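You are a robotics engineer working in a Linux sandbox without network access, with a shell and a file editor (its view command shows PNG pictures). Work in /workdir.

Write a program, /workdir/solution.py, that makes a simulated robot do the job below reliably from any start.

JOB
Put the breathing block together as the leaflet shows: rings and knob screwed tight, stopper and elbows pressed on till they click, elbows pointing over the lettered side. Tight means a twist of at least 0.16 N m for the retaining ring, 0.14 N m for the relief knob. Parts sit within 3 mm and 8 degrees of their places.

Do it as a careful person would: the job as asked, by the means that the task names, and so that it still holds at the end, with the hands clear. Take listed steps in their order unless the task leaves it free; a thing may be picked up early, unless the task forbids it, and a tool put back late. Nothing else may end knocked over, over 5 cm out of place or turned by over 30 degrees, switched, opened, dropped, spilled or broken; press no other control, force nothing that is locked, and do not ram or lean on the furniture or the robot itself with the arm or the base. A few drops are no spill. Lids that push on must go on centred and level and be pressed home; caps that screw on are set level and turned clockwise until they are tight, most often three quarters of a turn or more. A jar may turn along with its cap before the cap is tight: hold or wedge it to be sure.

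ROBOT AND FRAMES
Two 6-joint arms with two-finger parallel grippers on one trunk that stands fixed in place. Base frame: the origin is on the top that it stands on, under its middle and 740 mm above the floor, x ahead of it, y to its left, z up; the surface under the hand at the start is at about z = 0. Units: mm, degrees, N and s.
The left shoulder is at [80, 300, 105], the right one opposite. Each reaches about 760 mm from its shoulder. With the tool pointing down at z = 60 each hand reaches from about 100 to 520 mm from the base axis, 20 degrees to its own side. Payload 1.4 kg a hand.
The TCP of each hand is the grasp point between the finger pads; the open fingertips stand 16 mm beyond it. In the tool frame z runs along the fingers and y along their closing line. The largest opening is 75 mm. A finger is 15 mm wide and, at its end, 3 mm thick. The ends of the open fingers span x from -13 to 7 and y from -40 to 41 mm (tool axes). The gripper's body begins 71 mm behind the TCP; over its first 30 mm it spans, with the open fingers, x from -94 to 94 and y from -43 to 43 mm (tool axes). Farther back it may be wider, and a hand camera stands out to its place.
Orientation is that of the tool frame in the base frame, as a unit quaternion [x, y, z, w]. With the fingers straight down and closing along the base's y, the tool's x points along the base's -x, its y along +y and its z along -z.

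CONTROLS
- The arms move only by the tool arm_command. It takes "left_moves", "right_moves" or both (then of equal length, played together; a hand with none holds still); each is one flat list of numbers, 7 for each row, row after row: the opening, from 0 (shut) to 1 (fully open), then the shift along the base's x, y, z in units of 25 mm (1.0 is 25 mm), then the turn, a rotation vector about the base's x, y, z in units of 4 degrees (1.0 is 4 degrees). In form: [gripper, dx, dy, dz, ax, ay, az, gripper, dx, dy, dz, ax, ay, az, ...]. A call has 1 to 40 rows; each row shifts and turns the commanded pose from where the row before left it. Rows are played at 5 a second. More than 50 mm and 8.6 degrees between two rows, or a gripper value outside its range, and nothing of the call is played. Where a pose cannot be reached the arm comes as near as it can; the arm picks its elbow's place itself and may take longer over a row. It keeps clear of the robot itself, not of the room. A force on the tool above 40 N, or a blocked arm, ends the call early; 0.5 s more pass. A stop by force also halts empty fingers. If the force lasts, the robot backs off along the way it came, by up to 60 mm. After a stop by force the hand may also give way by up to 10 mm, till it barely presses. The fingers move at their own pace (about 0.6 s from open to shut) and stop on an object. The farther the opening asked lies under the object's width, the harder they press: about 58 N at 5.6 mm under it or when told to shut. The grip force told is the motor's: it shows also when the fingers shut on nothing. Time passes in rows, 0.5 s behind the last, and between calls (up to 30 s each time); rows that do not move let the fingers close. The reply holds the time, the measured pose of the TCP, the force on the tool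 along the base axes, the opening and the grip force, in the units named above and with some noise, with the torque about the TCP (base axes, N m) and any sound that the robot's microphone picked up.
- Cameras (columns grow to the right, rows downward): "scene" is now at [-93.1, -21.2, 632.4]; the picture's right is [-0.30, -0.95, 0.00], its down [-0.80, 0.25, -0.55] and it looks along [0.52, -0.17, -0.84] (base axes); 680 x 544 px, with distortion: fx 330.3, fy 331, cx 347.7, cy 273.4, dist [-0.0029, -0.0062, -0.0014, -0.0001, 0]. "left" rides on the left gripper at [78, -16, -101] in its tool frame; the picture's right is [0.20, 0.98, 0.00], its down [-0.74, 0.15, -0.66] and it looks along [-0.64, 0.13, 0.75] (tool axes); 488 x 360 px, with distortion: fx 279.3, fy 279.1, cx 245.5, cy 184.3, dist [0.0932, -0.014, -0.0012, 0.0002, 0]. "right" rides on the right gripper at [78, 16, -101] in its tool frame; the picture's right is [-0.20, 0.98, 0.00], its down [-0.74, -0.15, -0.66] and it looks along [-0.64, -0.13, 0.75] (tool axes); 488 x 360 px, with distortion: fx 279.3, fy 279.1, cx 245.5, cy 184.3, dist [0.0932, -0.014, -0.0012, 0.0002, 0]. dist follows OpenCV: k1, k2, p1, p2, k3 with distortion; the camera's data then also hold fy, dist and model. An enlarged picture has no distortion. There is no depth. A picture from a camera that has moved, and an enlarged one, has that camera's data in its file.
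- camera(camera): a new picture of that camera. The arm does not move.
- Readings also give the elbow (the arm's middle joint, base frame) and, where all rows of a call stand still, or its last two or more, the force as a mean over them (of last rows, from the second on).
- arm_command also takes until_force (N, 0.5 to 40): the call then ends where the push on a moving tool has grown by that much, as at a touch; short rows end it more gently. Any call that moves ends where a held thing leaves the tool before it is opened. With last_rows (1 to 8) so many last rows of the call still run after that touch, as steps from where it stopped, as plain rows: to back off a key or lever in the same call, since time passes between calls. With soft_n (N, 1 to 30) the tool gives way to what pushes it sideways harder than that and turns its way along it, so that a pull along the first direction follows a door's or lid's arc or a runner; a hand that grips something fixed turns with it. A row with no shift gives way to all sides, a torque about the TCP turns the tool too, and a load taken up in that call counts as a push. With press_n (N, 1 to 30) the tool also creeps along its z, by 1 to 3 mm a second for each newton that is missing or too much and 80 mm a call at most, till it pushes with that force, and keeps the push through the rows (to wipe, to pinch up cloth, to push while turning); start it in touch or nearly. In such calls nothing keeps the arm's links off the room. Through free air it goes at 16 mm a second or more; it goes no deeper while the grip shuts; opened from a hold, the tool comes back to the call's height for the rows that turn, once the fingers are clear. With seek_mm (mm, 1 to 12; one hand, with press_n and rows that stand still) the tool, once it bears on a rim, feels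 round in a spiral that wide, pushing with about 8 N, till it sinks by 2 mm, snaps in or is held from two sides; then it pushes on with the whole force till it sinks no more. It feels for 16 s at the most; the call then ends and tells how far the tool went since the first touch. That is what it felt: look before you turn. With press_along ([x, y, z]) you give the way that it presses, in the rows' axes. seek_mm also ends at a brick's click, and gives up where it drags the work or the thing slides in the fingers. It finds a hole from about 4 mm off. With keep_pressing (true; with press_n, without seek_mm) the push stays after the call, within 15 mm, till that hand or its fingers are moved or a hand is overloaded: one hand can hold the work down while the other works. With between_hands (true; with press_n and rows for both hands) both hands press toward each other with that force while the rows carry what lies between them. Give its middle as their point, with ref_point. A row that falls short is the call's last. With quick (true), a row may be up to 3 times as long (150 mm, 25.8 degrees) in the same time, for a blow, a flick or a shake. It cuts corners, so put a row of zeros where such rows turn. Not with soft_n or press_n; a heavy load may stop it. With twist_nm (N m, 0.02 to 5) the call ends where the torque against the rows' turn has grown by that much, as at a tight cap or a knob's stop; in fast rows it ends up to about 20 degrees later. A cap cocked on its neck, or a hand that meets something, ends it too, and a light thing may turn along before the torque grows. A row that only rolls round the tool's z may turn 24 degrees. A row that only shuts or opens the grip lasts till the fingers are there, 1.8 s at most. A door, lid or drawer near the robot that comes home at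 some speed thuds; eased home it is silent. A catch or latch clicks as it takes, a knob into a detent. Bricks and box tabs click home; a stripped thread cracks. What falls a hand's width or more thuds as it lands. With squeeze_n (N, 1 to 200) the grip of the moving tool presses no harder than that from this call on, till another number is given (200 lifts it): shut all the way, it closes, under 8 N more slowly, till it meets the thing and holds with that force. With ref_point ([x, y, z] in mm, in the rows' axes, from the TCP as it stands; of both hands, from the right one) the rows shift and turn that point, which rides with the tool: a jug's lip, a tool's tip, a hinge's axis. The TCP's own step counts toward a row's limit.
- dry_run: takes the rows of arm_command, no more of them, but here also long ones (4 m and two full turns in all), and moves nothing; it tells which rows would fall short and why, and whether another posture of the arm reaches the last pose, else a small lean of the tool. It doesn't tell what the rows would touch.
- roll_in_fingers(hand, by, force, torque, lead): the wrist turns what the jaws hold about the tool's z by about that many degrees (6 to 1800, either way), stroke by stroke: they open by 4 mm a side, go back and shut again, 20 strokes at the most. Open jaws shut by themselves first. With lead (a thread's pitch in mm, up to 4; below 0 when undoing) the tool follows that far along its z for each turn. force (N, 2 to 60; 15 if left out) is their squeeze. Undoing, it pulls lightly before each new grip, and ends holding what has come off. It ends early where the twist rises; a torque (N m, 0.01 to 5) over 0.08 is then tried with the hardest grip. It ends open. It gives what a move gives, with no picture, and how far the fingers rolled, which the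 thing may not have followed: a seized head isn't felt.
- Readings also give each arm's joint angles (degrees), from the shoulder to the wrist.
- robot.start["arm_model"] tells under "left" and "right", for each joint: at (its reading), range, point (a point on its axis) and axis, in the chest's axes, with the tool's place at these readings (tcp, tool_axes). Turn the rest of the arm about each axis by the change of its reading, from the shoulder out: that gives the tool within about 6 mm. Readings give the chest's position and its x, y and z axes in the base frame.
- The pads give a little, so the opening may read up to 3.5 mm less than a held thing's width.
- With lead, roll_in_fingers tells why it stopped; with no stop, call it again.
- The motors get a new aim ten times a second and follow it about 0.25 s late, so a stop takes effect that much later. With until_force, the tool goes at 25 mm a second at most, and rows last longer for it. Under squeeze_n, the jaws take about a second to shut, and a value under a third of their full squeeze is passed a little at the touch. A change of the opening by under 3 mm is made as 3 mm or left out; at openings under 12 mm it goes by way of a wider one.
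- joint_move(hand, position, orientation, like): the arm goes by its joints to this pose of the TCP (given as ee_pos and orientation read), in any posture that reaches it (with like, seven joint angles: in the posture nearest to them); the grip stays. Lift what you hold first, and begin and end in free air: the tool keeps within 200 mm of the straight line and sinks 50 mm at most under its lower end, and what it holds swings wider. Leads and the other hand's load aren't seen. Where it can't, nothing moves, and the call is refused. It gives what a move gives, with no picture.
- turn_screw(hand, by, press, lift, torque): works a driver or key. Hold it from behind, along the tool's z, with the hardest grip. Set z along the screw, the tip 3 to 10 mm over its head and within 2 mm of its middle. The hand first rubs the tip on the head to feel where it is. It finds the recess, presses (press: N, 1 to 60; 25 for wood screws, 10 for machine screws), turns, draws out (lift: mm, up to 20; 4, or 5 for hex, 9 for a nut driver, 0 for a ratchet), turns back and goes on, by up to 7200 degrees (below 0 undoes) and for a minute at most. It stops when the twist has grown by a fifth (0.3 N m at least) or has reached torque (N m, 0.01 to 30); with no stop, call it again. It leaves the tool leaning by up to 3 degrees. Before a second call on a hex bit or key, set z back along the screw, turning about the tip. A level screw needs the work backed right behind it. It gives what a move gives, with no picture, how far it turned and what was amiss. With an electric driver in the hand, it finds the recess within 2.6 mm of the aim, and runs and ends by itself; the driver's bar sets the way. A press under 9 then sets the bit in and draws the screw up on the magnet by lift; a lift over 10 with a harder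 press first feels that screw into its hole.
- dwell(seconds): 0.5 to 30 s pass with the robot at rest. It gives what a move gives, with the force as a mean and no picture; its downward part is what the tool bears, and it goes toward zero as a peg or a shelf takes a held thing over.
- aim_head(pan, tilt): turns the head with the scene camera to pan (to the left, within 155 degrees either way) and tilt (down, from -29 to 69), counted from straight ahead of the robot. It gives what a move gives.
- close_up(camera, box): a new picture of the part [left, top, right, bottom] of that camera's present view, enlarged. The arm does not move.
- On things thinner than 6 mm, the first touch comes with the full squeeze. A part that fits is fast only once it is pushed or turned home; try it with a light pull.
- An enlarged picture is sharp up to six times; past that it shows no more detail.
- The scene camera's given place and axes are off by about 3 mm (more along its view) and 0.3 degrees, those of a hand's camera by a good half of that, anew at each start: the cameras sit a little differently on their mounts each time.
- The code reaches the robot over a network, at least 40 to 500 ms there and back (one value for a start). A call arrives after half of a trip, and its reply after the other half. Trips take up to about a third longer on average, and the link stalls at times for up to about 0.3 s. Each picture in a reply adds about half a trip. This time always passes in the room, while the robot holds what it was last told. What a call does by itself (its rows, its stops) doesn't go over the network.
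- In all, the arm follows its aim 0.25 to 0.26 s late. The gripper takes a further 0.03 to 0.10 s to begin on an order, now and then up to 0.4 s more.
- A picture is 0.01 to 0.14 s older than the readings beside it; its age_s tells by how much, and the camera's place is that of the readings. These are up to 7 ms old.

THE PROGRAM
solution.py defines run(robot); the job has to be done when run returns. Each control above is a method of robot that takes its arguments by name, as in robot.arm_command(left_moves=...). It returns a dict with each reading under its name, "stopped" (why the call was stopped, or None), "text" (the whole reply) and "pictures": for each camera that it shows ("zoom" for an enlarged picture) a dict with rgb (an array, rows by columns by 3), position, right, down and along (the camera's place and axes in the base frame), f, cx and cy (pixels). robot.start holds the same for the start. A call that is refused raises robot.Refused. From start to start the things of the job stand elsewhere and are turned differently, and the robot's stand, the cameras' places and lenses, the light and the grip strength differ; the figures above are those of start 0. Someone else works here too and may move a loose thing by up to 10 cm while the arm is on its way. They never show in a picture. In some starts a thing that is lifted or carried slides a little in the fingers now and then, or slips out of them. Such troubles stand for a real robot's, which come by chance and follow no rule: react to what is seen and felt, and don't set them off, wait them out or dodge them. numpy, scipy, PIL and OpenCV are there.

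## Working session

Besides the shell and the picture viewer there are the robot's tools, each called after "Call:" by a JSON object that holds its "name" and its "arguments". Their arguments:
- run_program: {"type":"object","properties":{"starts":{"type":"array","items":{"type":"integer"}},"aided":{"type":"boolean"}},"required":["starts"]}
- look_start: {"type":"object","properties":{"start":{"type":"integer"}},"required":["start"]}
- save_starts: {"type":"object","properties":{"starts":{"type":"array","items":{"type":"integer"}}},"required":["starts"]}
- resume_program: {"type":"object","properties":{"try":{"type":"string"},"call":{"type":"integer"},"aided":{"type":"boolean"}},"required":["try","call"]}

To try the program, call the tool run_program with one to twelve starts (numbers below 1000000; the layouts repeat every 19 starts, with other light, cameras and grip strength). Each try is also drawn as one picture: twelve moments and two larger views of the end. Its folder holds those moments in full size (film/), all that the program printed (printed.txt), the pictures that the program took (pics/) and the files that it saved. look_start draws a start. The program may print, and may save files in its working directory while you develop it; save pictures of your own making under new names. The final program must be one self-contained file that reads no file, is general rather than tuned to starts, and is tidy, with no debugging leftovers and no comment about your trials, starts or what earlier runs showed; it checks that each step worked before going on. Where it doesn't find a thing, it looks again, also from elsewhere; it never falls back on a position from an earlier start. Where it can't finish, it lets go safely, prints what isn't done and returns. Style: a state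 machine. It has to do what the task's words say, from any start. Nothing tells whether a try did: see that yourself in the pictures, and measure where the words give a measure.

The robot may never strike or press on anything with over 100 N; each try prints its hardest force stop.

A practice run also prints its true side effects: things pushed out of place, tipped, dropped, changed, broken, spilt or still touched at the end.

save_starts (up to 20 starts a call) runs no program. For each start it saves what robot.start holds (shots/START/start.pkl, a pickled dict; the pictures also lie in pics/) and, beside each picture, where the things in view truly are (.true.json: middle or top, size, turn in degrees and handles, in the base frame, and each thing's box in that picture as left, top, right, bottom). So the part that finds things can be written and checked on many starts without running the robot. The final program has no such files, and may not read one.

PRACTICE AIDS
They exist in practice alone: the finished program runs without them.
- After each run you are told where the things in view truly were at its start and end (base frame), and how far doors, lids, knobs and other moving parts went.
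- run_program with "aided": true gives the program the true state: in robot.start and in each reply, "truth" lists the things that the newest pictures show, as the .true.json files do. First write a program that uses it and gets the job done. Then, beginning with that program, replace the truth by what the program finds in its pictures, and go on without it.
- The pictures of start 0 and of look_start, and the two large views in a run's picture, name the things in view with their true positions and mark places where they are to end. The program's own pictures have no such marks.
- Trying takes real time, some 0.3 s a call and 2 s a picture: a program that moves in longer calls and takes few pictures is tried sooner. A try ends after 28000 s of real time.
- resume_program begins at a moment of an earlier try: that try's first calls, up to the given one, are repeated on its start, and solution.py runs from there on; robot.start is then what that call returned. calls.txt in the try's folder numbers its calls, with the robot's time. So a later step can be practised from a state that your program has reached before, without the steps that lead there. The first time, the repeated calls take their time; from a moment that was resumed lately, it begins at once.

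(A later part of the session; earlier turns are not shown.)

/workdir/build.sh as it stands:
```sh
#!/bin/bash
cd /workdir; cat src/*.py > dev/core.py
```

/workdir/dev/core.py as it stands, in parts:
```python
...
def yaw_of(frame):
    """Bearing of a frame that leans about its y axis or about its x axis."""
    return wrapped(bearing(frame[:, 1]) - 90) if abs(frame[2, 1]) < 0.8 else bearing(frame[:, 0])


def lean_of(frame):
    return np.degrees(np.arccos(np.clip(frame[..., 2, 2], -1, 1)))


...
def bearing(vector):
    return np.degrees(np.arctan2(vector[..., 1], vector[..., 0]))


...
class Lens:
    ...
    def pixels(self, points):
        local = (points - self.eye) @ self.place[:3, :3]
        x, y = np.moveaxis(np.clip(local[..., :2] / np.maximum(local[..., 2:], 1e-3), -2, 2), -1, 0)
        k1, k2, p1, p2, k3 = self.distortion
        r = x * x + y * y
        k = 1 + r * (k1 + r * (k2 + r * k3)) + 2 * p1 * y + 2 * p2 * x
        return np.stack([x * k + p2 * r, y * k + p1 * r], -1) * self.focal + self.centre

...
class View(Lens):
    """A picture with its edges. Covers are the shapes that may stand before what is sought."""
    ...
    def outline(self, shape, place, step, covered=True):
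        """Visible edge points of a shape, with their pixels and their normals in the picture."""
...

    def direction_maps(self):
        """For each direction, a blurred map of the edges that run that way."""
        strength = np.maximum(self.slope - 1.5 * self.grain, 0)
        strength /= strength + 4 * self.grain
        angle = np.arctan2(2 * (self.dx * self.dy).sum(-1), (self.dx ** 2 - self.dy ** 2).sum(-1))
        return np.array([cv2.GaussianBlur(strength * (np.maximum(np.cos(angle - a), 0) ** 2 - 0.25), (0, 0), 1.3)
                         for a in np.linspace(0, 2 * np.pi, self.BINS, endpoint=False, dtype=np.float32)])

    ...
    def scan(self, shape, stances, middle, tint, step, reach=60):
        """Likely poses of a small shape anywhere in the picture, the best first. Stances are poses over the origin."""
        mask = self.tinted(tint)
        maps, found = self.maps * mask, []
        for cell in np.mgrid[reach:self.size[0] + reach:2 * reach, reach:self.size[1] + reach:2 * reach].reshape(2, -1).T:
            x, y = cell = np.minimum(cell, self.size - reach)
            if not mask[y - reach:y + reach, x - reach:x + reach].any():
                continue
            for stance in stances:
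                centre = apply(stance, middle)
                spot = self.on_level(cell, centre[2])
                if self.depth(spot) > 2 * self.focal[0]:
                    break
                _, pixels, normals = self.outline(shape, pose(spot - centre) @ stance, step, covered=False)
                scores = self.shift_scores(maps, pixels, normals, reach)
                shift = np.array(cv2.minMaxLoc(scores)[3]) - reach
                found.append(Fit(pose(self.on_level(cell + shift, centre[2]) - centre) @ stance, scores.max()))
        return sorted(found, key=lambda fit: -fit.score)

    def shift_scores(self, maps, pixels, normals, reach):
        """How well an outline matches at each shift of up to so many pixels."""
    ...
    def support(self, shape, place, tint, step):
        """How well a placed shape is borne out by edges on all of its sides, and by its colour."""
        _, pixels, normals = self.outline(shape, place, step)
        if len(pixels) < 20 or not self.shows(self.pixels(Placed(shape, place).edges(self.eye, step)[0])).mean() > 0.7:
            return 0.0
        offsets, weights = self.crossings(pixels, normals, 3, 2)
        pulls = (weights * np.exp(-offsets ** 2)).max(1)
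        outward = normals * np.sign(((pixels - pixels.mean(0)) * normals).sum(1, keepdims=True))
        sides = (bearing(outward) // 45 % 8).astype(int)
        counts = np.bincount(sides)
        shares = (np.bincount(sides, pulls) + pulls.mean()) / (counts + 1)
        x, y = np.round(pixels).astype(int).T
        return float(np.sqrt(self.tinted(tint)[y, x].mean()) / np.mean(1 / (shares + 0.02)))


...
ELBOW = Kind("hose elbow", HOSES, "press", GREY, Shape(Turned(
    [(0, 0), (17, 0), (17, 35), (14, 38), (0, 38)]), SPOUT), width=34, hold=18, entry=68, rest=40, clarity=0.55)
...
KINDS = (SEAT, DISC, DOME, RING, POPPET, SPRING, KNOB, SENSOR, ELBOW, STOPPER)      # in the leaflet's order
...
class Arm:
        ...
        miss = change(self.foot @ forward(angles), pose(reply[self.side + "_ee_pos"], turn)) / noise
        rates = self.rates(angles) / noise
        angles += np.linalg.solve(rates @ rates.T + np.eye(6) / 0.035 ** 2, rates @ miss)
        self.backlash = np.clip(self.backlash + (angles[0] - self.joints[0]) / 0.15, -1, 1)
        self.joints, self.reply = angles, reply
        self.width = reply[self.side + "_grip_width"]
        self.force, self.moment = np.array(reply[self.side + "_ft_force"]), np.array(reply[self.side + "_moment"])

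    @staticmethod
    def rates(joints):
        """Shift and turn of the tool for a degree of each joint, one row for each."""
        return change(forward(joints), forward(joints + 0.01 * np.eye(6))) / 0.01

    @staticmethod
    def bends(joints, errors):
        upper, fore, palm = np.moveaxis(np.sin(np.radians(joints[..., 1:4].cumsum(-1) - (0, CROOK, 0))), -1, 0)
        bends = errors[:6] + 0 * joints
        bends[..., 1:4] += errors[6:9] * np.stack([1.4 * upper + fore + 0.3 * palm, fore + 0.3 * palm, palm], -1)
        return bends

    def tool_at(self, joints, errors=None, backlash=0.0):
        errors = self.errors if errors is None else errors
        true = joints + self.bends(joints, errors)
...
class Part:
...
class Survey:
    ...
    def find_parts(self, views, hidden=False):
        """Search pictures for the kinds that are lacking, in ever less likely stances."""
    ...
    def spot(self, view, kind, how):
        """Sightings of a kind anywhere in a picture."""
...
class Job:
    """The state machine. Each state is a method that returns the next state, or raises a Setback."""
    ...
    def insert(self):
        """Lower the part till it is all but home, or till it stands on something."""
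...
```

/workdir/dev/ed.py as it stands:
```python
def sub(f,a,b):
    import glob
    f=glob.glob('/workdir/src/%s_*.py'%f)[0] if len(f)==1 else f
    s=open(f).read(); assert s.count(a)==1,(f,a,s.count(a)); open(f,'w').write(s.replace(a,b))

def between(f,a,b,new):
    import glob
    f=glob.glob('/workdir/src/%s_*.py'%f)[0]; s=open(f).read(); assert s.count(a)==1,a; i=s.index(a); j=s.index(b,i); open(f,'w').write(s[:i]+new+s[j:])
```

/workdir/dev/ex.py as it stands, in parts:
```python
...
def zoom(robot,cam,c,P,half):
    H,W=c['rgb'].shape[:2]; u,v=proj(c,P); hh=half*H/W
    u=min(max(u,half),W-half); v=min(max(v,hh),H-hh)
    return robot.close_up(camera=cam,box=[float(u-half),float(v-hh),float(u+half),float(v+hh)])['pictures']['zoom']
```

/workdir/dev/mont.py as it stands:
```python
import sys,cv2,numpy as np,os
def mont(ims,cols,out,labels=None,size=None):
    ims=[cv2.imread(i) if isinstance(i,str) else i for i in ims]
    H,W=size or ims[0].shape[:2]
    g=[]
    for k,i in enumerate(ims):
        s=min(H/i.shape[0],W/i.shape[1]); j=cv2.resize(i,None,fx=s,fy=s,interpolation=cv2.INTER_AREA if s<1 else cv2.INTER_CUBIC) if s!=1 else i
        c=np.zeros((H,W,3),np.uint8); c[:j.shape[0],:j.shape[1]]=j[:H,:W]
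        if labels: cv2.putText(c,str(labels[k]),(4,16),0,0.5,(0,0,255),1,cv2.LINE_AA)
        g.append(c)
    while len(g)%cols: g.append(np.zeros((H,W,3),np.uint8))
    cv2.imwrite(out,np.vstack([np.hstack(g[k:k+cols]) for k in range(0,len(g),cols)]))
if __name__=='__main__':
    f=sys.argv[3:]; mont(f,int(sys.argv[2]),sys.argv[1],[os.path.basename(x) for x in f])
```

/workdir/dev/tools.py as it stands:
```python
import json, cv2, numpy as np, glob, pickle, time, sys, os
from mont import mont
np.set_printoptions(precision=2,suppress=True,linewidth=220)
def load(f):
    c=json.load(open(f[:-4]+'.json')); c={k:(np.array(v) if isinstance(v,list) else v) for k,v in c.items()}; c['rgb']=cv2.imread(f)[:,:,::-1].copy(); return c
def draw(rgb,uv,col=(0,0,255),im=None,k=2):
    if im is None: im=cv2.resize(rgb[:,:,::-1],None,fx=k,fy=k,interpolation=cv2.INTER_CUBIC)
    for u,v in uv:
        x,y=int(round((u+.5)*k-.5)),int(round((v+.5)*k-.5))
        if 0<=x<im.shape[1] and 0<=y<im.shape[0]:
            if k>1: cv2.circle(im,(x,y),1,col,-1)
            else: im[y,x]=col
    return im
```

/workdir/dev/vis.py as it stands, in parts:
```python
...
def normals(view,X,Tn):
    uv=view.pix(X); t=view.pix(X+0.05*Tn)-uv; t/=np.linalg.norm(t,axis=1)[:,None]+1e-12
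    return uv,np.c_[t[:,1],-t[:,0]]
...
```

View /workdir/tmp/a.png

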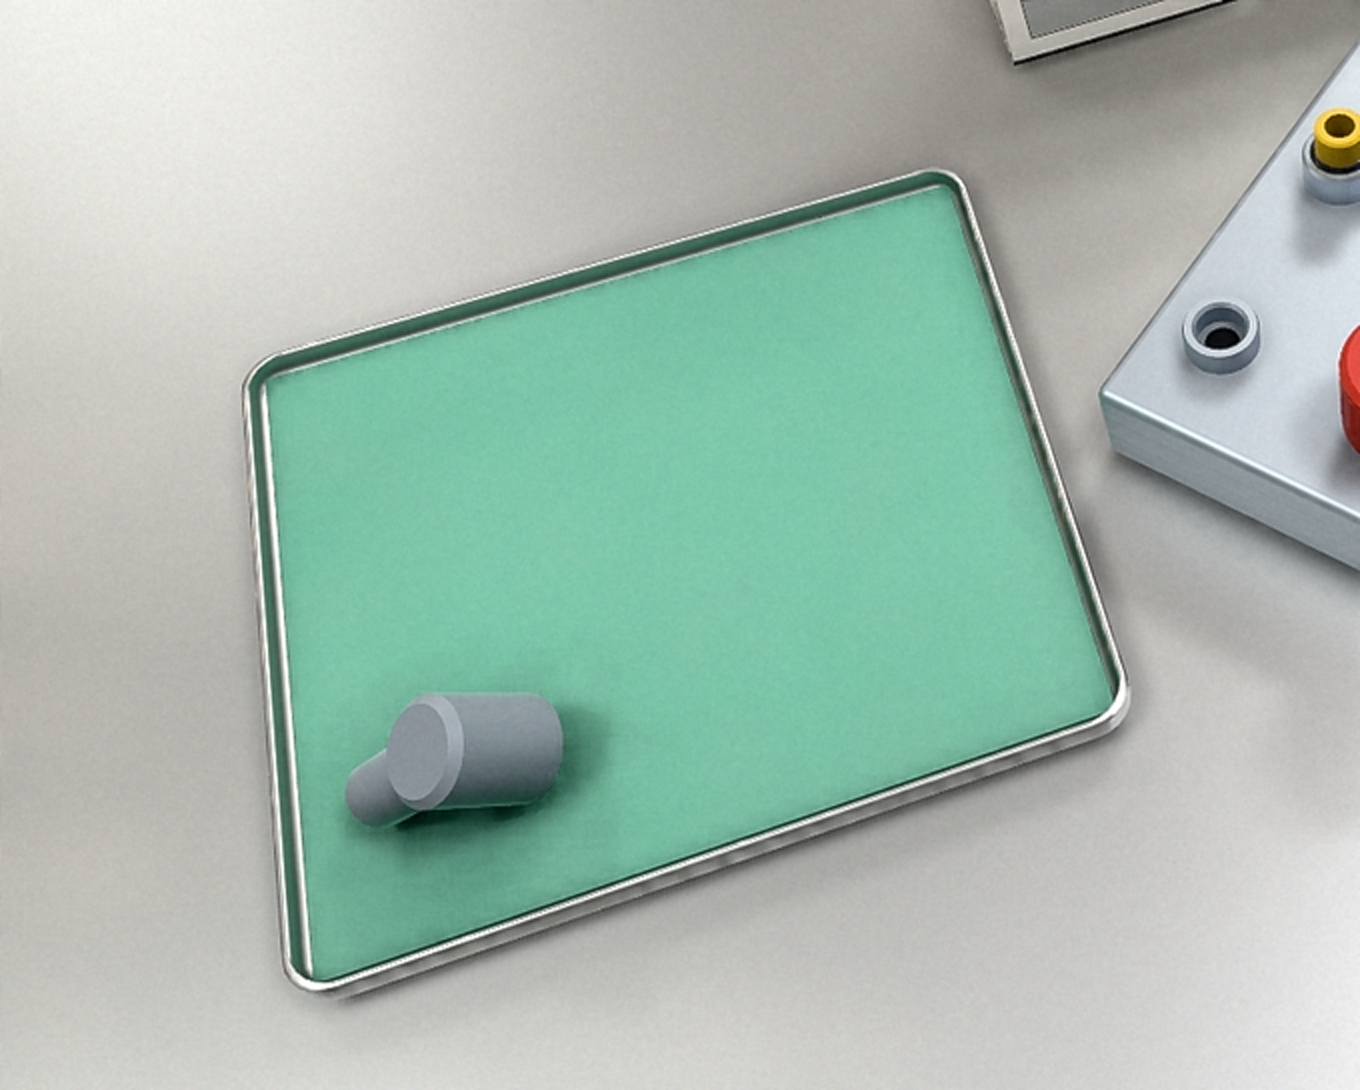

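```bash
cd /workdir && cat > tmp/sv6.py <<'E'
import sys; sys.path.insert(0,'dev'); sys.path.insert(0,'tmp')
from pl1 import *
def mk(run,i):
    j=Job(R); b=j.bench; BEN=pickle.load(open('runs/%s/bench.pkl'%run,'rb'))
    b.block,b.trays,b.leaflet,ps=BEN[i]; b.parts=[Part(KINDS[k],P,m,port) for k,P,m,port in ps]; return j,b
j,b=mk('021_start33',-1)
v=View(load('runs/021_start33/pics/678_zoom.png'))
fs=[]
for how in ('fallen','askew'):
    ps=j.surveyor.spot(v,ELBOW,how)
    for p in ps: print(how,round(p.merit,2),p.middle,p.place[2,:3],round(yaw_of(p.place)))
    for p in sorted(ps,key=lambda p:-p.merit)[:3]:
        im=draw(v.picture['rgb'],v.outline(p.kind.shape,p.place,2)[1]); f='tmp/o%d.png'%len(fs); cv2.imwrite(f,im[640:880,300:620]); fs.append(f)
os.system('python3 dev/mont.py tmp/m.png 3 '+' '.join(fs))
E
python3 tmp/sv6.py
```

```text
fallen 0.13 [373.14 -28.38  46.43] [ 0.87  0.5  -0.02] 92
fallen 0.17 [369.07 -27.29  25.06] [ 0.76 -0.64  0.01] 90
fallen 0.13 [373.17 -28.39  46.39] [ 0.87  0.5  -0.02] 92
fallen 0.16 [334.41 -61.79  38.34] [ 0.5   0.87 -0.03] 179
fallen 0.12 [356.66 -62.58  17.07] [ 0.5   0.87 -0.03] 178
fallen 0.15 [390.67 -29.28  25.07] [ 0.86  0.51 -0.01] 91
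fallen 0.16 [206.37 -25.77  25.03] [ 0.19  0.98 -0.  ] 0
fallen 0.16 [196.56 -25.12  46.38] [ 0.19  0.98 -0.  ] 0
fallen 0.17 [269.03 -61.77  17.11] [-0.94 -0.34 -0.03] 90
fallen 0.14 [225.1  -25.72  25.07] [-0.99  0.17 -0.  ] -89
fallen 0.13 [217.8  -60.79  38.4 ] [-1.    0.   -0.03] 90
fallen 0.15 [301.84 -83.21  59.04] [ 0.    0.01 -1.  ] 180
fallen 0.15 [390.67 -29.26  25.05] [ 0.86  0.51 -0.01] 91
fallen 0.17 [223.46 -61.48  17.08] [-0.94 -0.34 -0.03] 90
fallen 0.13 [367.1  -62.03  38.26] [ 0.5   0.87 -0.03] 179
fallen 0.13 [373.07 -26.11  46.44] [-0.76  0.64 -0.  ] 91
askew 0.09 [444.5   57.71  23.52] [-0.68 -0.04 -0.73] -175
askew 0.13 [ 435.84 -105.04   25.41] [-0.75 -0.02  0.67] 0
askew 0.16 [385.01  -7.53  33.18] [-0.78 -0.05  0.63] -2
askew 0.12 [ 435.82 -121.61   25.23] [-0.76  0.05  0.65] 5
askew 0.08 [387.79  -7.62  30.28] [-0.95 -0.02  0.33] -1
askew 0.13 [442.37  26.36  23.31] [-0.76 -0.01 -0.65] -180
askew 0.32 [205.87 159.57  29.92] [-0.86 -0.31 -0.41] -172
askew 0.24 [198.56 177.94  45.37] [-0.14  0.92  0.37] 177
askew 0.16 [205.6  183.11  30.41] [-0.94 -0.03  0.34] 89
askew 0.14 [294.55 -82.88  63.17] [-0.3   0.02  0.95] -180
askew 0.27 [205.85 163.1   30.1 ] [-0.76 -0.5  -0.42] -165
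askew 0.1 [391.59 -31.24  33.49] [-0.67 -0.02  0.74] 179
askew 0.09 [383.22 157.91  31.23] [-0.74 -0.23 -0.63] -174
askew 0.1 [350.22 -84.6   19.35] [-0.    0.03 -1.  ] 180
askew 0.13 [386.04 160.58  33.13] [ 0.69 -0.36  0.62] -162
askew 0.13 [294.13 -85.8   25.36] [-0.76  0.03  0.65] 155
```

View /workdir/tmp/m.png

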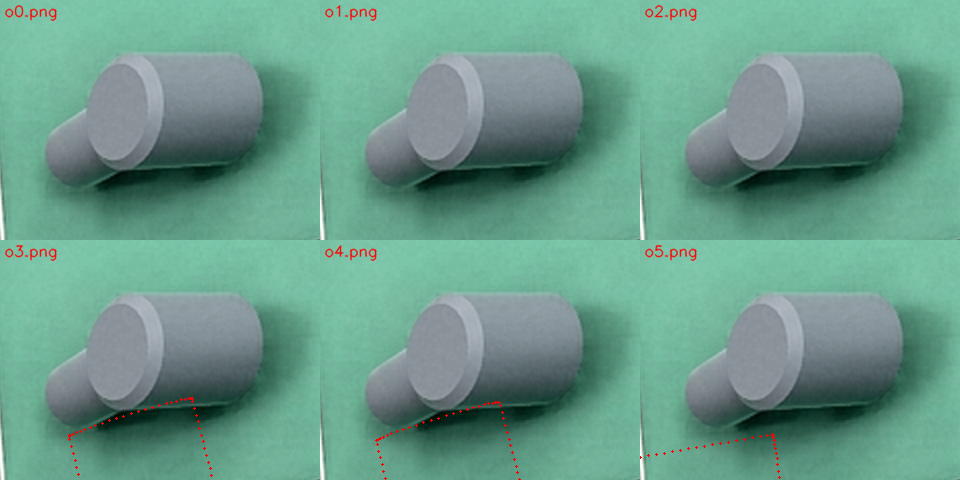

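```bash
cd /workdir && cat > tmp/e28.py <<'E'
import sys; sys.path.insert(0,'dev')
from ed import sub, between
sub('c','''                scores = self.shift_scores(maps, pixels, normals, reach)
                shift =''','''                sides = self.sides(pixels, normals) // 2      # a match on all sides counts for more than a strong one on a few
                scores = sum(np.sqrt(np.maximum(self.shift_scores(maps, pixels[sides == side], normals[sides == side], reach), 0))
                             for side in range(4))
                shift =''')
sub('c','''        outward = normals * np.sign(((pixels - pixels.mean(0)) * normals).sum(1, keepdims=True))
        sides = (bearing(outward) // 45 % 8).astype(int)
''','''        sides = self.sides(pixels, normals)
''')
sub('c','''    def direction_maps(self):''','''    @staticmethod
    def sides(pixels, normals):
        """Which of eight ways each point of an outline faces."""
        offsets = pixels - pixels.sum(0) / max(len(pixels), 1)
        return (bearing(normals * np.sign((offsets * normals).sum(1, keepdims=True))) // 45 % 8).astype(int)

    def direction_maps(self):''')
E
python3 tmp/e28.py && ./build.sh && time python3 tmp/sv6.py | sort -k2 -r | head -12
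```

```text
askew 1.07 [242.49 146.37  33.98] [-0.22  0.57  0.79] 169
fallen 1.05 [242.74 146.55  33.48] [-0.22  0.56  0.8 ] 169
fallen 0.48 [278.18 -97.46  65.27] [0.54 0.09 0.84] 58
askew 0.47 [ 269.28 -108.34   61.66] [-0.15  0.09  0.98] 80
askew 0.46 [243.25 147.34  32.88] [-0.24  0.41  0.88] 178
askew 0.43 [244.65 170.65  48.62] [-0.21  0.97 -0.15] 158
fallen 0.42 [279.08 -98.7   65.24] [0.54 0.   0.84] 56
askew 0.39 [ 269.5  -107.12   63.48] [-0.32 -0.05  0.95] -28
fallen 0.37 [268.54 -98.26  78.39] [ 0.64  0.77 -0.01] 148
fallen 0.37 [268.54 -98.26  78.39] [ 0.64  0.77 -0.01] 148
askew 0.37 [ 269.67 -109.44   63.26] [-0.27 -0.14  0.95] -32
askew 0.35 [278.04 -97.21  65.45] [-0.6 -0.1  0.8] -118
real	0m14.264s
user	0m14.443s
sys	0m0.095s
```

View /workdir/tmp/m.png

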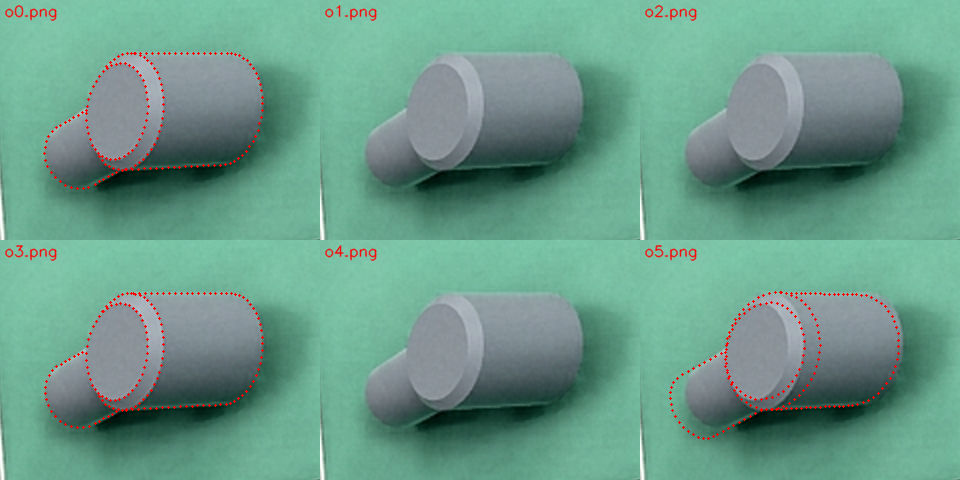

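```bash
cd /workdir && cat > tmp/sv7.py <<'E'
import sys; sys.path.insert(0,'dev'); sys.path.insert(0,'tmp')
from pl1 import *
done=set()
for f in sorted(glob.glob('runs/*/bench.pkl'),reverse=True):
    run=f.split('/')[1]; s=int(run.split('start')[1])
    if s in done: continue
    BEN=pickle.load(open(f,'rb'))
    if len(BEN[0][3])!=16 or any(p[3] for p in BEN[0][3]): continue
    done.add(s)
    j=Job(R); b=j.bench; b.block,b.trays,b.leaflet,ps=BEN[0]; old=[Part(KINDS[k],P,m,port) for k,P,m,port in ps]
    vs=[View(load(f)) for f in sorted(glob.glob('runs/%s/pics/*zoom.png'%run))[:3]]; t0=time.process_time()
    j.surveyor.find_parts(vs)
    bad=[(p.kind.name,round(p.merit,2)) for p in old if not any(q.kind is p.kind and norm(q.middle-p.middle)<4 for q in b.parts)]
    print(run,'%.0fs'%(time.process_time()-t0),len(b.parts),'min %.2f'%min(p.merit for p in b.parts),bad,[(p.kind.name,round(lean_of(p.place))) for p in b.parts if lean_of(p.place)>5],flush=True)
E
timeout 560 python3 tmp/sv7.py
```

```text
021_start33 12s 16 min 0.89 [] [('flow sensor', 90)]
021_start31 11s 16 min 0.80 [] []
021_start30 10s 16 min 0.90 [] []
021_start27 11s 16 min 0.93 [] []
021_start26 10s 16 min 0.95 [] []
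021_start25 10s 16 min 1.02 [] []
021_start24 15s 16 min 0.75 [] [('flow sensor', 90)]
021_start20 11s 16 min 0.82 [] [('port stopper', 180)]
020_start34 9s 16 min 0.79 [] []
020_start32 11s 16 min 0.90 [] [('relief poppet', 99), ('flow sensor', 90)]
020_start29 10s 16 min 0.95 [] [('port stopper', 90)]
020_start23 10s 16 min 0.88 [] [('flow sensor', 90)]
020_start22 9s 16 min 0.84 [] []
020_start19 9s 16 min 0.88 [] []
019_start4 10s 16 min 0.91 [] [('flow sensor', 90)]
019_start3 10s 16 min 1.04 [] []
019_start15 9s 16 min 0.92 [] []
019_start13 10s 16 min 0.78 [] [('relief poppet', 99), ('flow sensor', 90)]
019_start10 10s 16 min 0.77 [] [('port stopper', 90)]
019_start0 9s 16 min 0.81 [] []
017_start9 8s 16 min 0.90 [] []
017_start2 10s 16 min 1.01 [] []
```

Call:
{"name": "run_program", "arguments": {"starts": [41,42,51,52,35,36,37,40]}}

```text
start 41: the program ran to its end; ended at 1695 s after 806 calls; force stops 0; side effects: none; picture: runs/024_start41/film.png
truly, at the start (base frame, mm): breathing block middle [404.0, -125.0, 31.0], turned -153.0 degrees; valve seat middle [191.0, 2.0, 29.0], turned -57.0 degrees; valve disc middle [295.0, 167.0, 14.0], turned 68.0 degrees; valve dome middle [281.0, 28.0, 27.0], turned -38.0 degrees; flow sensor middle [212.0, 231.0, 22.0], turned 118.0 degrees; valve seat middle [488.0, -360.0, 29.0], turned -56.0 degrees; valve disc middle [683.0, -332.0, 14.0], turned -3.0 degrees; valve dome middle [551.0, -317.0, 27.0], turned -56.0 degrees; flow sensor middle [553.0, -437.0, 22.0], turned 116.0 degrees; relief poppet middle [233.0, 189.0, 24.0], turned 67.0 degrees; relief spring middle [266.0, 127.0, 23.0], turned 84.0 degrees; retaining ring middle [195.0, 102.0, 16.0], turned -142.0 degrees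; hose elbow middle [146.0, 190.0, 27.0], turned -143.0 degrees; retaining ring middle [615.0, -377.0, 16.0], turned -135.0 degrees; hose elbow middle [634.0, -481.0, 27.0], turned 65.0 degrees; relief knob middle [609.0, -285.0, 24.0], turned 8.0 degrees
truly, at the end (base frame, mm): breathing block middle [404.0, -125.0, 31.0], turned -153.0 degrees; valve seat middle [417.0, -153.0, 61.0], turned -90.0 degrees; valve disc middle [417.0, -153.0, 72.0], turned 65.0 degrees; valve dome middle [417.0, -152.0, 69.0], turned -73.0 degrees; valve seat middle [490.0, -115.0, 61.0], turned -39.0 degrees; valve disc middle [490.0, -115.0, 72.0], turned 4.0 degrees; valve dome middle [490.0, -115.0, 68.0], turned -28.0 degrees; retaining ring middle [418.0, -152.0, 55.0], turned -133.0 degrees; hose elbow middle [381.0, -78.0, 59.0], turned -153.0 degrees; retaining ring middle [491.0, -115.0, 55.0], turned -106.0 degrees; hose elbow middle [454.0, -41.0, 59.0], turned -153.0 degrees; relief knob middle [345.0, -189.0, 66.0], turned 114.0 degrees; port stopper middle [312.0, -125.0, 52.0], turned 4.0 degrees

start 42: the program ran to its end; ended at 1561 s after 911 calls; force stops 0; side effects: none; picture: runs/024_start42/film.png
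truly, at the start (base frame, mm): breathing block middle [314.0, -6.0, 31.0], turned -6.0 degrees; valve seat middle [279.0, 212.0, 29.0], turned -92.0 degrees; valve disc middle [453.0, 282.0, 14.0], turned 74.0 degrees; valve dome middle [295.0, 398.0, 27.0], turned 120.0 degrees; flow sensor middle [330.0, 123.0, 8.0], turned -12.0 degrees; valve seat middle [269.0, -248.0, 29.0], turned -91.0 degrees; valve disc middle [286.0, -340.0, 14.0], turned -68.0 degrees; valve dome middle [350.0, -222.0, 27.0], turned -113.0 degrees; flow sensor middle [287.0, -385.0, 22.0], turned -92.0 degrees; relief poppet middle [406.0, 200.0, 24.0], turned -91.0 degrees; relief spring middle [443.0, 326.0, 23.0], turned -29.0 degrees; retaining ring middle [360.0, 271.0, 16.0], turned 103.0 degrees; hose elbow middle [435.0, 388.0, 27.0], turned 113.0 degrees; retaining ring middle [345.0, -335.0, 16.0], turned -91.0 degrees; hose elbow middle [332.0, -442.0, 27.0], turned -38.0 degrees; relief knob middle [436.0, -250.0, 24.0], turned -128.0 degrees
truly, at the end (base frame, mm): breathing block middle [314.0, -5.0, 31.0], turned -7.0 degrees; valve seat middle [318.0, 24.0, 61.0], turned -125.0 degrees; valve disc middle [318.0, 24.0, 72.0], turned 25.0 degrees; valve dome middle [236.0, 34.0, 69.0], turned 54.0 degrees; flow sensor middle [309.0, -47.0, 54.0], turned -63.0 degrees; valve seat middle [237.0, 34.0, 61.0], turned -39.0 degrees; valve disc middle [237.0, 34.0, 72.0], turned -4.0 degrees; valve dome middle [318.0, 24.0, 69.0], turned -79.0 degrees; retaining ring middle [318.0, 24.0, 55.0], turned 148.0 degrees; hose elbow middle [227.0, -48.0, 59.0], turned -7.0 degrees; retaining ring middle [236.0, 34.0, 55.0], turned 80.0 degrees; hose elbow middle [308.0, -58.0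, 59.0], turned -7.0 degrees; relief knob middle [399.0, 15.0, 66.0], turned -1.0 degrees; port stopper middle [391.0, -56.0, 52.0], turned -165.0 degrees

start 51: the program ran to its end; ended at 1811 s after 1112 calls; force stops 0; side effects: none; picture: runs/024_start51/film.png
truly, at the start (base frame, mm): breathing block middle [302.0, 4.0, 31.0], turned 132.0 degrees; valve seat middle [325.0, 194.0, 29.0], turned -71.0 degrees; valve disc middle [524.0, 344.0, 14.0], turned -141.0 degrees; valve dome middle [406.0, 165.0, 27.0], turned -85.0 degrees; flow sensor middle [368.0, 373.0, 22.0], turned -108.0 degrees; valve seat middle [212.0, -314.0, 29.0], turned 172.0 degrees; valve disc middle [251.0, -200.0, 14.0], turned -169.0 degrees; valve dome middle [308.0, -206.0, 27.0], turned -103.0 degrees; flow sensor middle [433.0, -325.0, 8.0], turned -102.0 degrees; relief poppet middle [579.0, 250.0, 8.0], turned -118.0 degrees; relief spring middle [474.0, 288.0, 23.0], turned -77.0 degrees; retaining ring middle [430.0, 355.0, 16.0], turned 78.0 degrees; hose elbow middle [346.0, 284.0, 27.0], turned 57.0 degrees; retaining ring middle [291.0, -300.0, 16.0], turned -16.0 degrees; hose elbow middle [319.0, -389.0, 27.0], turned -94.0 degrees; relief knob middle [395.0, -217.0, 24.0], turned -143.0 degrees
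truly, at the end (base frame, mm): breathing block middle [302.0, 4.0, 31.0], turned 132.0 degrees; valve seat middle [279.0, -16.0, 61.0], turned -98.0 degrees; valve disc middle [280.0, -16.0, 72.0], turned 133.0 degrees; valve dome middle [280.0, -16.0, 69.0], turned -128.0 degrees; valve seat middle [335.0, -77.0, 61.0], turned 174.0 degrees; valve disc middle [335.0, -77.0, 72.0], turned 163.0 degrees; valve dome middle [335.0, -77.0, 69.0], turned -91.0 degrees; flow sensor middle [389.0, -29.0, 54.0], turned -88.0 degrees; retaining ring middle [280.0, -16.0, 55.0], turned 81.0 degrees; hose elbow middle [341.0, 39.0, 59.0], turned 132.0 degrees; retaining ring middle [335.0, -77.0, 55.0], turned 118.0 degrees; hose elbow middle [396.0, -21.0, 59.0], turned 133.0 degrees; relief knob middle [225.0, 44.0, 66.0], turned -20.0 degrees; port stopper middle [278.0, 93.0, 52.0], turned 175.0 degrees

start 52: the program ran to its end; ended at 1318 s after 764 calls; force stops 0; side effects: none; picture: runs/024_start52/film.png
truly, at the start (base frame, mm): breathing block middle [318.0, -202.0, 31.0], turned 130.0 degrees; valve seat middle [238.0, 28.0, 29.0], turned -7.0 degrees; valve disc middle [235.0, 83.0, 14.0], turned -90.0 degrees; valve dome middle [311.0, -21.0, 27.0], turned 149.0 degrees; flow sensor middle [462.0, 154.0, 8.0], turned -90.0 degrees; valve seat middle [239.0, -428.0, 29.0], turned -92.0 degrees; valve disc middle [236.0, -508.0, 14.0], turned -92.0 degrees; valve dome middle [315.0, -431.0, 27.0], turned -92.0 degrees; flow sensor middle [232.0, -606.0, 22.0], turned -97.0 degrees; relief poppet middle [417.0, 1.0, 24.0], turned 11.0 degrees; relief spring middle [381.0, 176.0, 23.0], turned 95.0 degrees; retaining ring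 middle [313.0, 87.0, 16.0], turned -90.0 degrees; hose elbow middle [248.0, 140.0, 27.0], turned 172.0 degrees; retaining ring middle [318.0, -506.0, 16.0], turned -4.0 degrees; hose elbow middle [288.0, -600.0, 27.0], turned -124.0 degrees; relief knob middle [392.0, -442.0, 24.0], turned -92.0 degrees
truly, at the end (base frame, mm): breathing block middle [318.0, -202.0, 31.0], turned 130.0 degrees; valve seat middle [295.0, -222.0, 61.0], turned -46.0 degrees; valve disc middle [348.0, -284.0, 72.0], turned -168.0 degrees; valve dome middle [295.0, -222.0, 69.0], turned 108.0 degrees; valve seat middle [348.0, -284.0, 61.0], turned -62.0 degrees; valve disc middle [295.0, -222.0, 72.0], turned -7.0 degrees; valve dome middle [348.0, -284.0, 69.0], turned -68.0 degrees; flow sensor middle [350.0, -175.0, 54.0], turned 7.0 degrees; relief poppet middle [241.0, -159.0, 56.0], turned 14.0 degrees; relief spring middle [241.0, -160.0, 59.0], turned 25.0 degrees; retaining ring middle [295.0, -222.0, 55.0], turned -54.0 degrees; hose elbow middle [358.0, -168.0, 59.0], turned 130.0 degrees; retaining ring middle [348.0, -284.0, 55.0], turned 138.0 degrees; hose elbow middle [411.0, -231.0, 59.0], turned 130.0 degrees; relief knob middle [242.0, -159.0, 66.0], turned -18.0 degrees; port stopper middle [297.0, -113.0, 52.0], turned 164.0 degrees

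start 35: the program ran to its end; ended at 1675 s after 780 calls; force stops 0; side effects: none; picture: runs/024_start35/film.png
truly, at the start (base frame, mm): breathing block middle [247.0, -217.0, 31.0], turned -92.0 degrees; valve seat middle [310.0, 189.0, 29.0], turned -32.0 degrees; valve disc middle [269.0, 21.0, 14.0], turned 23.0 degrees; valve dome middle [339.0, 3.0, 27.0], turned 34.0 degrees; flow sensor middle [433.0, 149.0, 22.0], turned -61.0 degrees; valve seat middle [146.0, -417.0, 29.0], turned -102.0 degrees; valve disc middle [129.0, -495.0, 14.0], turned -102.0 degrees; flow sensor middle [134.0, -587.0, 22.0], turned 110.0 degrees; relief poppet middle [400.0, -47.0, 24.0], turned -12.0 degrees; relief spring middle [394.0, 81.0, 23.0], turned -13.0 degrees; retaining ring middle [324.0, 90.0, 16.0], turned 62.0 degrees; hose elbow middle [384.0, 173.0, 27.0], turned -45.0 degrees; retaining ring middle [204.0, -516.0, 16.0], turned -102.0 degrees; hose elbow middle [232.0, -586.0, 27.0], turned 72.0 degrees; breathing block leaflet middle [529.0, -255.0, 133.0], turned -102.0 degrees; block valve tray middle [338.0, 87.0, 7.0], turned -109.0 degrees
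truly, at the end (base frame, mm): breathing block middle [246.0, -216.0, 31.0], turned -92.0 degrees; valve seat middle [279.0, -136.0, 61.0], turned -76.0 degrees; valve disc middle [280.0, -135.0, 72.0], turned -11.0 degrees; valve dome middle [279.0, -136.0, 69.0], turned 18.0 degrees; valve seat middle [276.0, -217.0, 61.0], turned -74.0 degrees; valve disc middle [276.0, -217.0, 72.0], turned 3.0 degrees; valve dome middle [277.0, -217.0, 69.0], turned -26.0 degrees; flow sensor middle [205.0, -215.0, 54.0], turned -102.0 degrees; retaining ring middle [276.0, -218.0, 55.0], turned 103.0 degrees; hose elbow middle [197.0, -133.0, 59.0], turned -92.0 degrees; retaining ring middle [279.0, -136.0, 55.0], turned 57.0 degrees; hose elbow middle [194.0, -214.0, 59.0], turned -93.0 degrees; relief knob middle [273.0, -299.0, 66.0], turned -180.0 degrees; port stopper middle [201.0, -297.0, 52.0], turned 36.0 degrees

start 36: the program ran to its end; ended at 1318 s after 796 calls; force stops 0; side effects: none; picture: runs/024_start36/film.png
truly, at the start (base frame, mm): breathing block middle [312.0, 73.0, 31.0], turned -41.0 degrees; valve seat middle [327.0, 317.0, 29.0], turned -161.0 degrees; valve disc middle [489.0, 321.0, 14.0], turned -95.0 degrees; valve dome middle [411.0, 272.0, 27.0], turned -166.0 degrees; valve seat middle [284.0, -115.0, 29.0], turned 51.0 degrees; valve disc middle [227.0, -315.0, 14.0], turned 154.0 degrees; valve dome middle [419.0, -168.0, 27.0], turned -137.0 degrees; flow sensor middle [294.0, -326.0, 22.0], turned 93.0 degrees; relief poppet middle [510.0, 195.0, 16.0], turned 121.0 degrees; retaining ring middle [420.0, 362.0, 16.0], turned -102.0 degrees; hose elbow middle [420.0, 464.0, 27.0], turned 126.0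 degrees; retaining ring middle [242.0, -200.0, 16.0], turned -126.0 degrees; hose elbow middle [408.0, -310.0, 27.0], turned 122.0 degrees; relief knob middle [326.0, -219.0, 24.0], turned -146.0 degrees; port stopper middle [395.0, -236.0, 19.0], turned -97.0 degrees; block valve tray middle [417.0, 358.0, 7.0], turned -102.0 degrees
truly, at the end (base frame, mm): breathing block middle [312.0, 74.0, 31.0], turned -41.0 degrees; valve seat middle [270.0, 150.0, 61.0], turned 169.0 degrees; valve disc middle [270.0, 151.0, 72.0], turned -113.0 degrees; valve dome middle [270.0, 150.0, 69.0], turned 174.0 degrees; valve seat middle [332.0, 96.0, 61.0], turned 40.0 degrees; valve disc middle [332.0, 95.0, 72.0], turned -48.0 degrees; valve dome middle [332.0, 96.0, 69.0], turned -87.0 degrees; flow sensor middle [285.0, 41.0, 54.0], turned 164.0 degrees; retaining ring middle [270.0, 150.0, 55.0], turned -43.0 degrees; hose elbow middle [216.0, 88.0, 59.0], turned -41.0 degrees; retaining ring middle [332.0, 96.0, 55.0], turned -22.0 degrees; hose elbow middle [278.0, 34.0, 59.0], turned -41.0 degrees; relief knob middle [394.0, 42.0, 66.0], turned -143.0 degrees; port stopper middle [347.0, -12.0, 52.0], turned -51.0 degrees

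start 37: the program ran to its end; ended at 1623 s after 806 calls; force stops 0; side effects: none; picture: runs/024_start37/film.png
truly, at the start (base frame, mm): breathing block middle [335.0, -138.0, 31.0], turned -78.0 degrees; valve seat middle [224.0, 40.0, 29.0], turned -75.0 degrees; valve disc middle [203.0, 117.0, 14.0], turned -75.0 degrees; valve dome middle [364.0, 109.0, 27.0], turned 31.0 degrees; flow sensor middle [182.0, 196.0, 22.0], turned -75.0 degrees; valve seat middle [307.0, -361.0, 29.0], turned 46.0 degrees; valve dome middle [375.0, -327.0, 27.0], turned 136.0 degrees; flow sensor middle [379.0, -454.0, 22.0], turned -84.0 degrees; relief poppet middle [325.0, 195.0, 24.0], turned -154.0 degrees; relief spring middle [318.0, 246.0, 23.0], turned -22.0 degrees; retaining ring middle [277.0, 143.0, 16.0], turned -75.0 degrees; hose elbow middle [258.0, 217.0, 27.0], turned -75.0 degrees; retaining ring middle [473.0, -512.0, 16.0], turned -82.0 degrees; relief knob middle [449.0, -353.0, 24.0], turned -85.0 degrees; port stopper middle [437.0, -432.0, 19.0], turned -90.0 degrees; block fittings tray middle [377.0, -431.0, 7.0], turned -85.0 degrees
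truly, at the end (base frame, mm): breathing block middle [334.0, -138.0, 31.0], turned -78.0 degrees; valve seat middle [346.0, -52.0, 61.0], turned -93.0 degrees; valve disc middle [346.0, -52.0, 72.0], turned -103.0 degrees; valve dome middle [346.0, -51.0, 69.0], turned -8.0 degrees; valve seat middle [364.0, -132.0, 61.0], turned 90.0 degrees; valve disc middle [364.0, -132.0, 72.0], turned -36.0 degrees; valve dome middle [364.0, -131.0, 69.0], turned 168.0 degrees; flow sensor middle [293.0, -146.0, 54.0], turned -63.0 degrees; retaining ring middle [363.0, -132.0, 55.0], turned -41.0 degrees; hose elbow middle [266.0, -68.0, 59.0], turned -78.0 degrees; retaining ring middle [347.0, -51.0, 55.0], turned 50.0 degrees; hose elbow middle [283.0, -149.0, 59.0], turned -78.0 degrees; relief knob middle [380.0, -212.0, 66.0], turned 16.0 degrees; port stopper middle [310.0, -227.0, 52.0], turned -59.0 degrees

start 40: the program ran to its end; ended at 1399 s after 768 calls; force stops 0; side effects: none; picture: runs/024_start40/film.png
truly, at the start (base frame, mm): breathing block middle [352.0, -95.0, 31.0], turned 139.0 degrees; valve seat middle [285.0, 139.0, 29.0], turned 172.0 degrees; valve disc middle [420.0, 327.0, 14.0], turned -82.0 degrees; valve dome middle [403.0, 105.0, 27.0], turned -50.0 degrees; flow sensor middle [294.0, 194.0, 22.0], turned -33.0 degrees; valve seat middle [291.0, -328.0, 29.0], turned -84.0 degrees; valve disc middle [314.0, -461.0, 14.0], turned -144.0 degrees; valve dome middle [357.0, -312.0, 27.0], turned 95.0 degrees; relief poppet middle [435.0, 268.0, 24.0], turned -108.0 degrees; relief spring middle [347.0, 95.0, 23.0], turned -65.0 degrees; retaining ring middle [358.0, 205.0, 16.0], turned 39.0 degrees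; hose elbow middle [313.0, 307.0, 27.0], turned -7.0 degrees; retaining ring middle [377.0, -405.0, 16.0], turned -84.0 degrees; hose elbow middle [458.0, -477.0, 27.0], turned 175.0 degrees; relief knob middle [445.0, -346.0, 24.0], turned 155.0 degrees; port stopper middle [455.0, -402.0, 19.0], turned -84.0 degrees
truly, at the end (base frame, mm): breathing block middle [351.0, -95.0, 31.0], turned 139.0 degrees; valve seat middle [331.0, -117.0, 61.0], turned -179.0 degrees; valve disc middle [331.0, -117.0, 72.0], turned 139.0 degrees; valve dome middle [332.0, -118.0, 69.0], turned -91.0 degrees; valve seat middle [393.0, -172.0, 61.0], turned -65.0 degrees; valve disc middle [393.0, -172.0, 72.0], turned -115.0 degrees; valve dome middle [394.0, -171.0, 69.0], turned 124.0 degrees; flow sensor middle [441.0, -117.0, 54.0], turned 176.0 degrees; retaining ring middle [332.0, -118.0, 55.0], turned 48.0 degrees; hose elbow middle [386.0, -55.0, 59.0], turned 141.0 degrees; retaining ring middle [394.0, -172.0, 55.0], turned 73.0 degrees; hose elbow middle [448.0, -109.0, 59.0], turned 139.0 degrees; relief knob middle [270.0, -64.0, 66.0], turned -35.0 degrees; port stopper middle [317.0, -10.0, 52.0], turned -35.0 degrees
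```

```bash
cd /workdir; python3 dev/summ.py 024; cat runs/024_start41/printed.txt | tail -20; ls runs/024_start41
```

```text
024_start35 FINISH call 780 t 1673.10 real 2407 cpu 141 mb 307 
   seat>L17:2 seat>R10:2 disc>R12:1 disc>R10:1 dome>R10:1 dome>R15:1 [block 0.22 #62] [block 0.23 #64] [block 0.23 #65] ring>R5:3 (1.10,1113) ring>R15:4 (1.00,1097) popp>R15:1 spri>R20:2 knob>R7:3 (0.62,1084) sens>R10:1 sens>L15:1 elbo>L20:3 elbo~R12:9 elbo>R10:3 stop~R0:13 stop>R10:2 <!755 Lifting to try again: port stopper stands 8 mm high.> <!780 The breathing block is put together.>
024_start36 FINISH call 796 t 1317.60 real 1963 cpu 69 mb 307 
   seat>L10:1 seat>R17:1 disc>L12:1 disc>R17:4 dome>L12:1 dome>R17:2 ring>L7:3 (0.85,1092) ring>R17:6 (0.77,1084) popp>L17:2 spri>L17:1 knob>R17:6 <!477 LIFT: stopped in row 7 (right hand): held thing left tool; commanded pose is now measured one> knob>R17:6 (0.52,1166) sens>R12:1 sens>L27:3 elbo>L12:2 elbo~R7:8 elbo>R12:1 stop>R10:1 <!796 The breathing block is put together.>
024_start37 FINISH call 806 t 1621.90 real 2298 cpu 143 mb 307 
   seat>R12:1 seat>R12:1 disc>R12:1 disc>R15:1 dome>R12:1 dome>L17:1 ring>R17:5 (0.86,1092) ring>R17:9 <!319 GRASP: fingers are 59 mm apart, which does not fit retaining ring> ring>R17:9 ! ring>R15:10 ! ring>R17:11 ! ring>R12:12 ! ring>R20:12 ! ring>R32:13 (0.72,1116) popp>R30:3 spri>R37:7 knob>R12:4 (1.13,1088) sens>R10:1 sens>L12:1 elbo>L17:2 elbo>R10:3 stop>R10:1 <!806 The breathing block is put together.>
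024_start40 FINISH call 768 t 1398.00 real 2045 cpu 69 mb 307 
   seat>R10:1 seat>L17:2 disc>R10:1 disc>L20:4 dome>R12:1 dome>L20:2 ring>R7:3 (0.82,1087) ring>L20:7 <!333 Lifting to try again: retaining ring stands 26 mm high.> (0.58,1101) popp>L12:1 spri>L12:1 knob>R10:4 (0.63,1087) <!550 TEXT right hand out of reach, approached as far as arm can: row 1 (row 1: arm can't take that pose from this posture; s> sens>L15:1 sens>R12:1 elbo>L25:7 elbo~R22:10 elbo>R15:2 stop>R12:1 <!768 The breathing block is put together.>
024_start41 FINISH call 806 t 1693.00 real 2363 cpu 70 mb 307 
   seat>R12:1 seat>R17:1 disc>R20:4 disc>R42:10 [block 0.51 #37 d4] dome>R12:1 dome>R20:2 ring>R10:4 (1.04,1120) [block 0.31 #76 d4] ring>R27:8 (0.56,1149) <!404 TEXT right hand out of reach, approached as far as arm can: row 1 (row 1: arm can't take that pose from this posture; s> [block 0.25 #87] popp>R20:2 spri>R15:1 knob>R25:6 [held 1.26 #113 d4] (0.79,1093) sens>R20:2 sens>L20:2 elbo>R20:5 elbo~R37:9 elbo>L25:2 stop~R50:11 stop>R7:1 <!806 The breathing block is put together.>
024_start42 FINISH call 911 t 1560.30 real 2555 cpu 159 mb 307 
   seat>R10:1 seat>L10:1 [part 0.06 #12 d17] <!79 APPROACH: valve seat is not where it was> seat>L10:1 disc>R10:1 disc>L12:2 dome>L10:1 dome>R12:1 ring>R5:3 [block 0.40 #71 d4] (0.54,1093) ring>L5:3 (1.19,1097) popp>L15:1 spri>L15:1 <!444 Lifting to try again: relief spring stands 29 mm high.> knob>R17:6 (0.58,1093) sens>R10:1 sens~L50:15 sens>L12:1 elbo>L12:1 elbo>R10:1 stop>R7:3 <!733 Lifting to try again: port stopper did not click.> ! ! ! ! <!846 PRESS: port stopper did not click> stop>R10:1 <!911 The breathing block is put together.>
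024_start51 FINISH call 1112 t 1810.70 real 3083 cpu 205 mb 307 
   seat>L12:1 seat>R10:1 disc>R10:1 disc>L15:2 dome>R12:1 dome>L12:1 [part 0.16 #56 d15] <!203 APPROACH: valve dome is not where it was> dome>L12:1 ring>R5:3 (0.37,1086) ring>L7:4 (0.85,1092) popp~L25:45 popp~L-32:20 popp>L10:0 spri>L12:1 knob>R7:4 (0.53,1094) sens>L10:1 sens~R47:19 sens>R12:1 elbo>L7:3 elbo~R7:8 elbo>R15:2 stop>R15:1 <!797 Lifting to try again: port stopper did not click.> ! ! ! ! <!915 INSERT: port stopper stands 7 mm high> stop>R15:1 <!954 Lifting to try again: port stopper did not click.> ! <!1000 Lifting to try again: port stopper stands 8 mm high.> <!1011 Lifting to try again: port stopper did not click.> ! <!1050 ALIGN: port stopper is not in line with its port> stop>R12:2 <!1112 The breathing block is put together.>
024_start52 FINISH call 764 t 1316.90 real 1914 cpu 75 mb 307 
   seat>R10:1 seat>R10:1 disc>R7:0 disc>R15:1 dome>R10:0 dome>R10:1 ring>R7:3 (0.74,1092) ring>R12:4 (0.82,1094) popp>R15:1 spri>L22:2 knob>R7:3 (0.47,1163) sens>R10:2 sens~L50:17 sens>R10:1 elbo>R15:1 elbo~R12:8 elbo>R10:1 stop>R10:3 <!764 The breathing block is put together.>
bench.pkl
calls.txt
film
film.png
notes.txt
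ov
pics
printed.txt
solution.py
```

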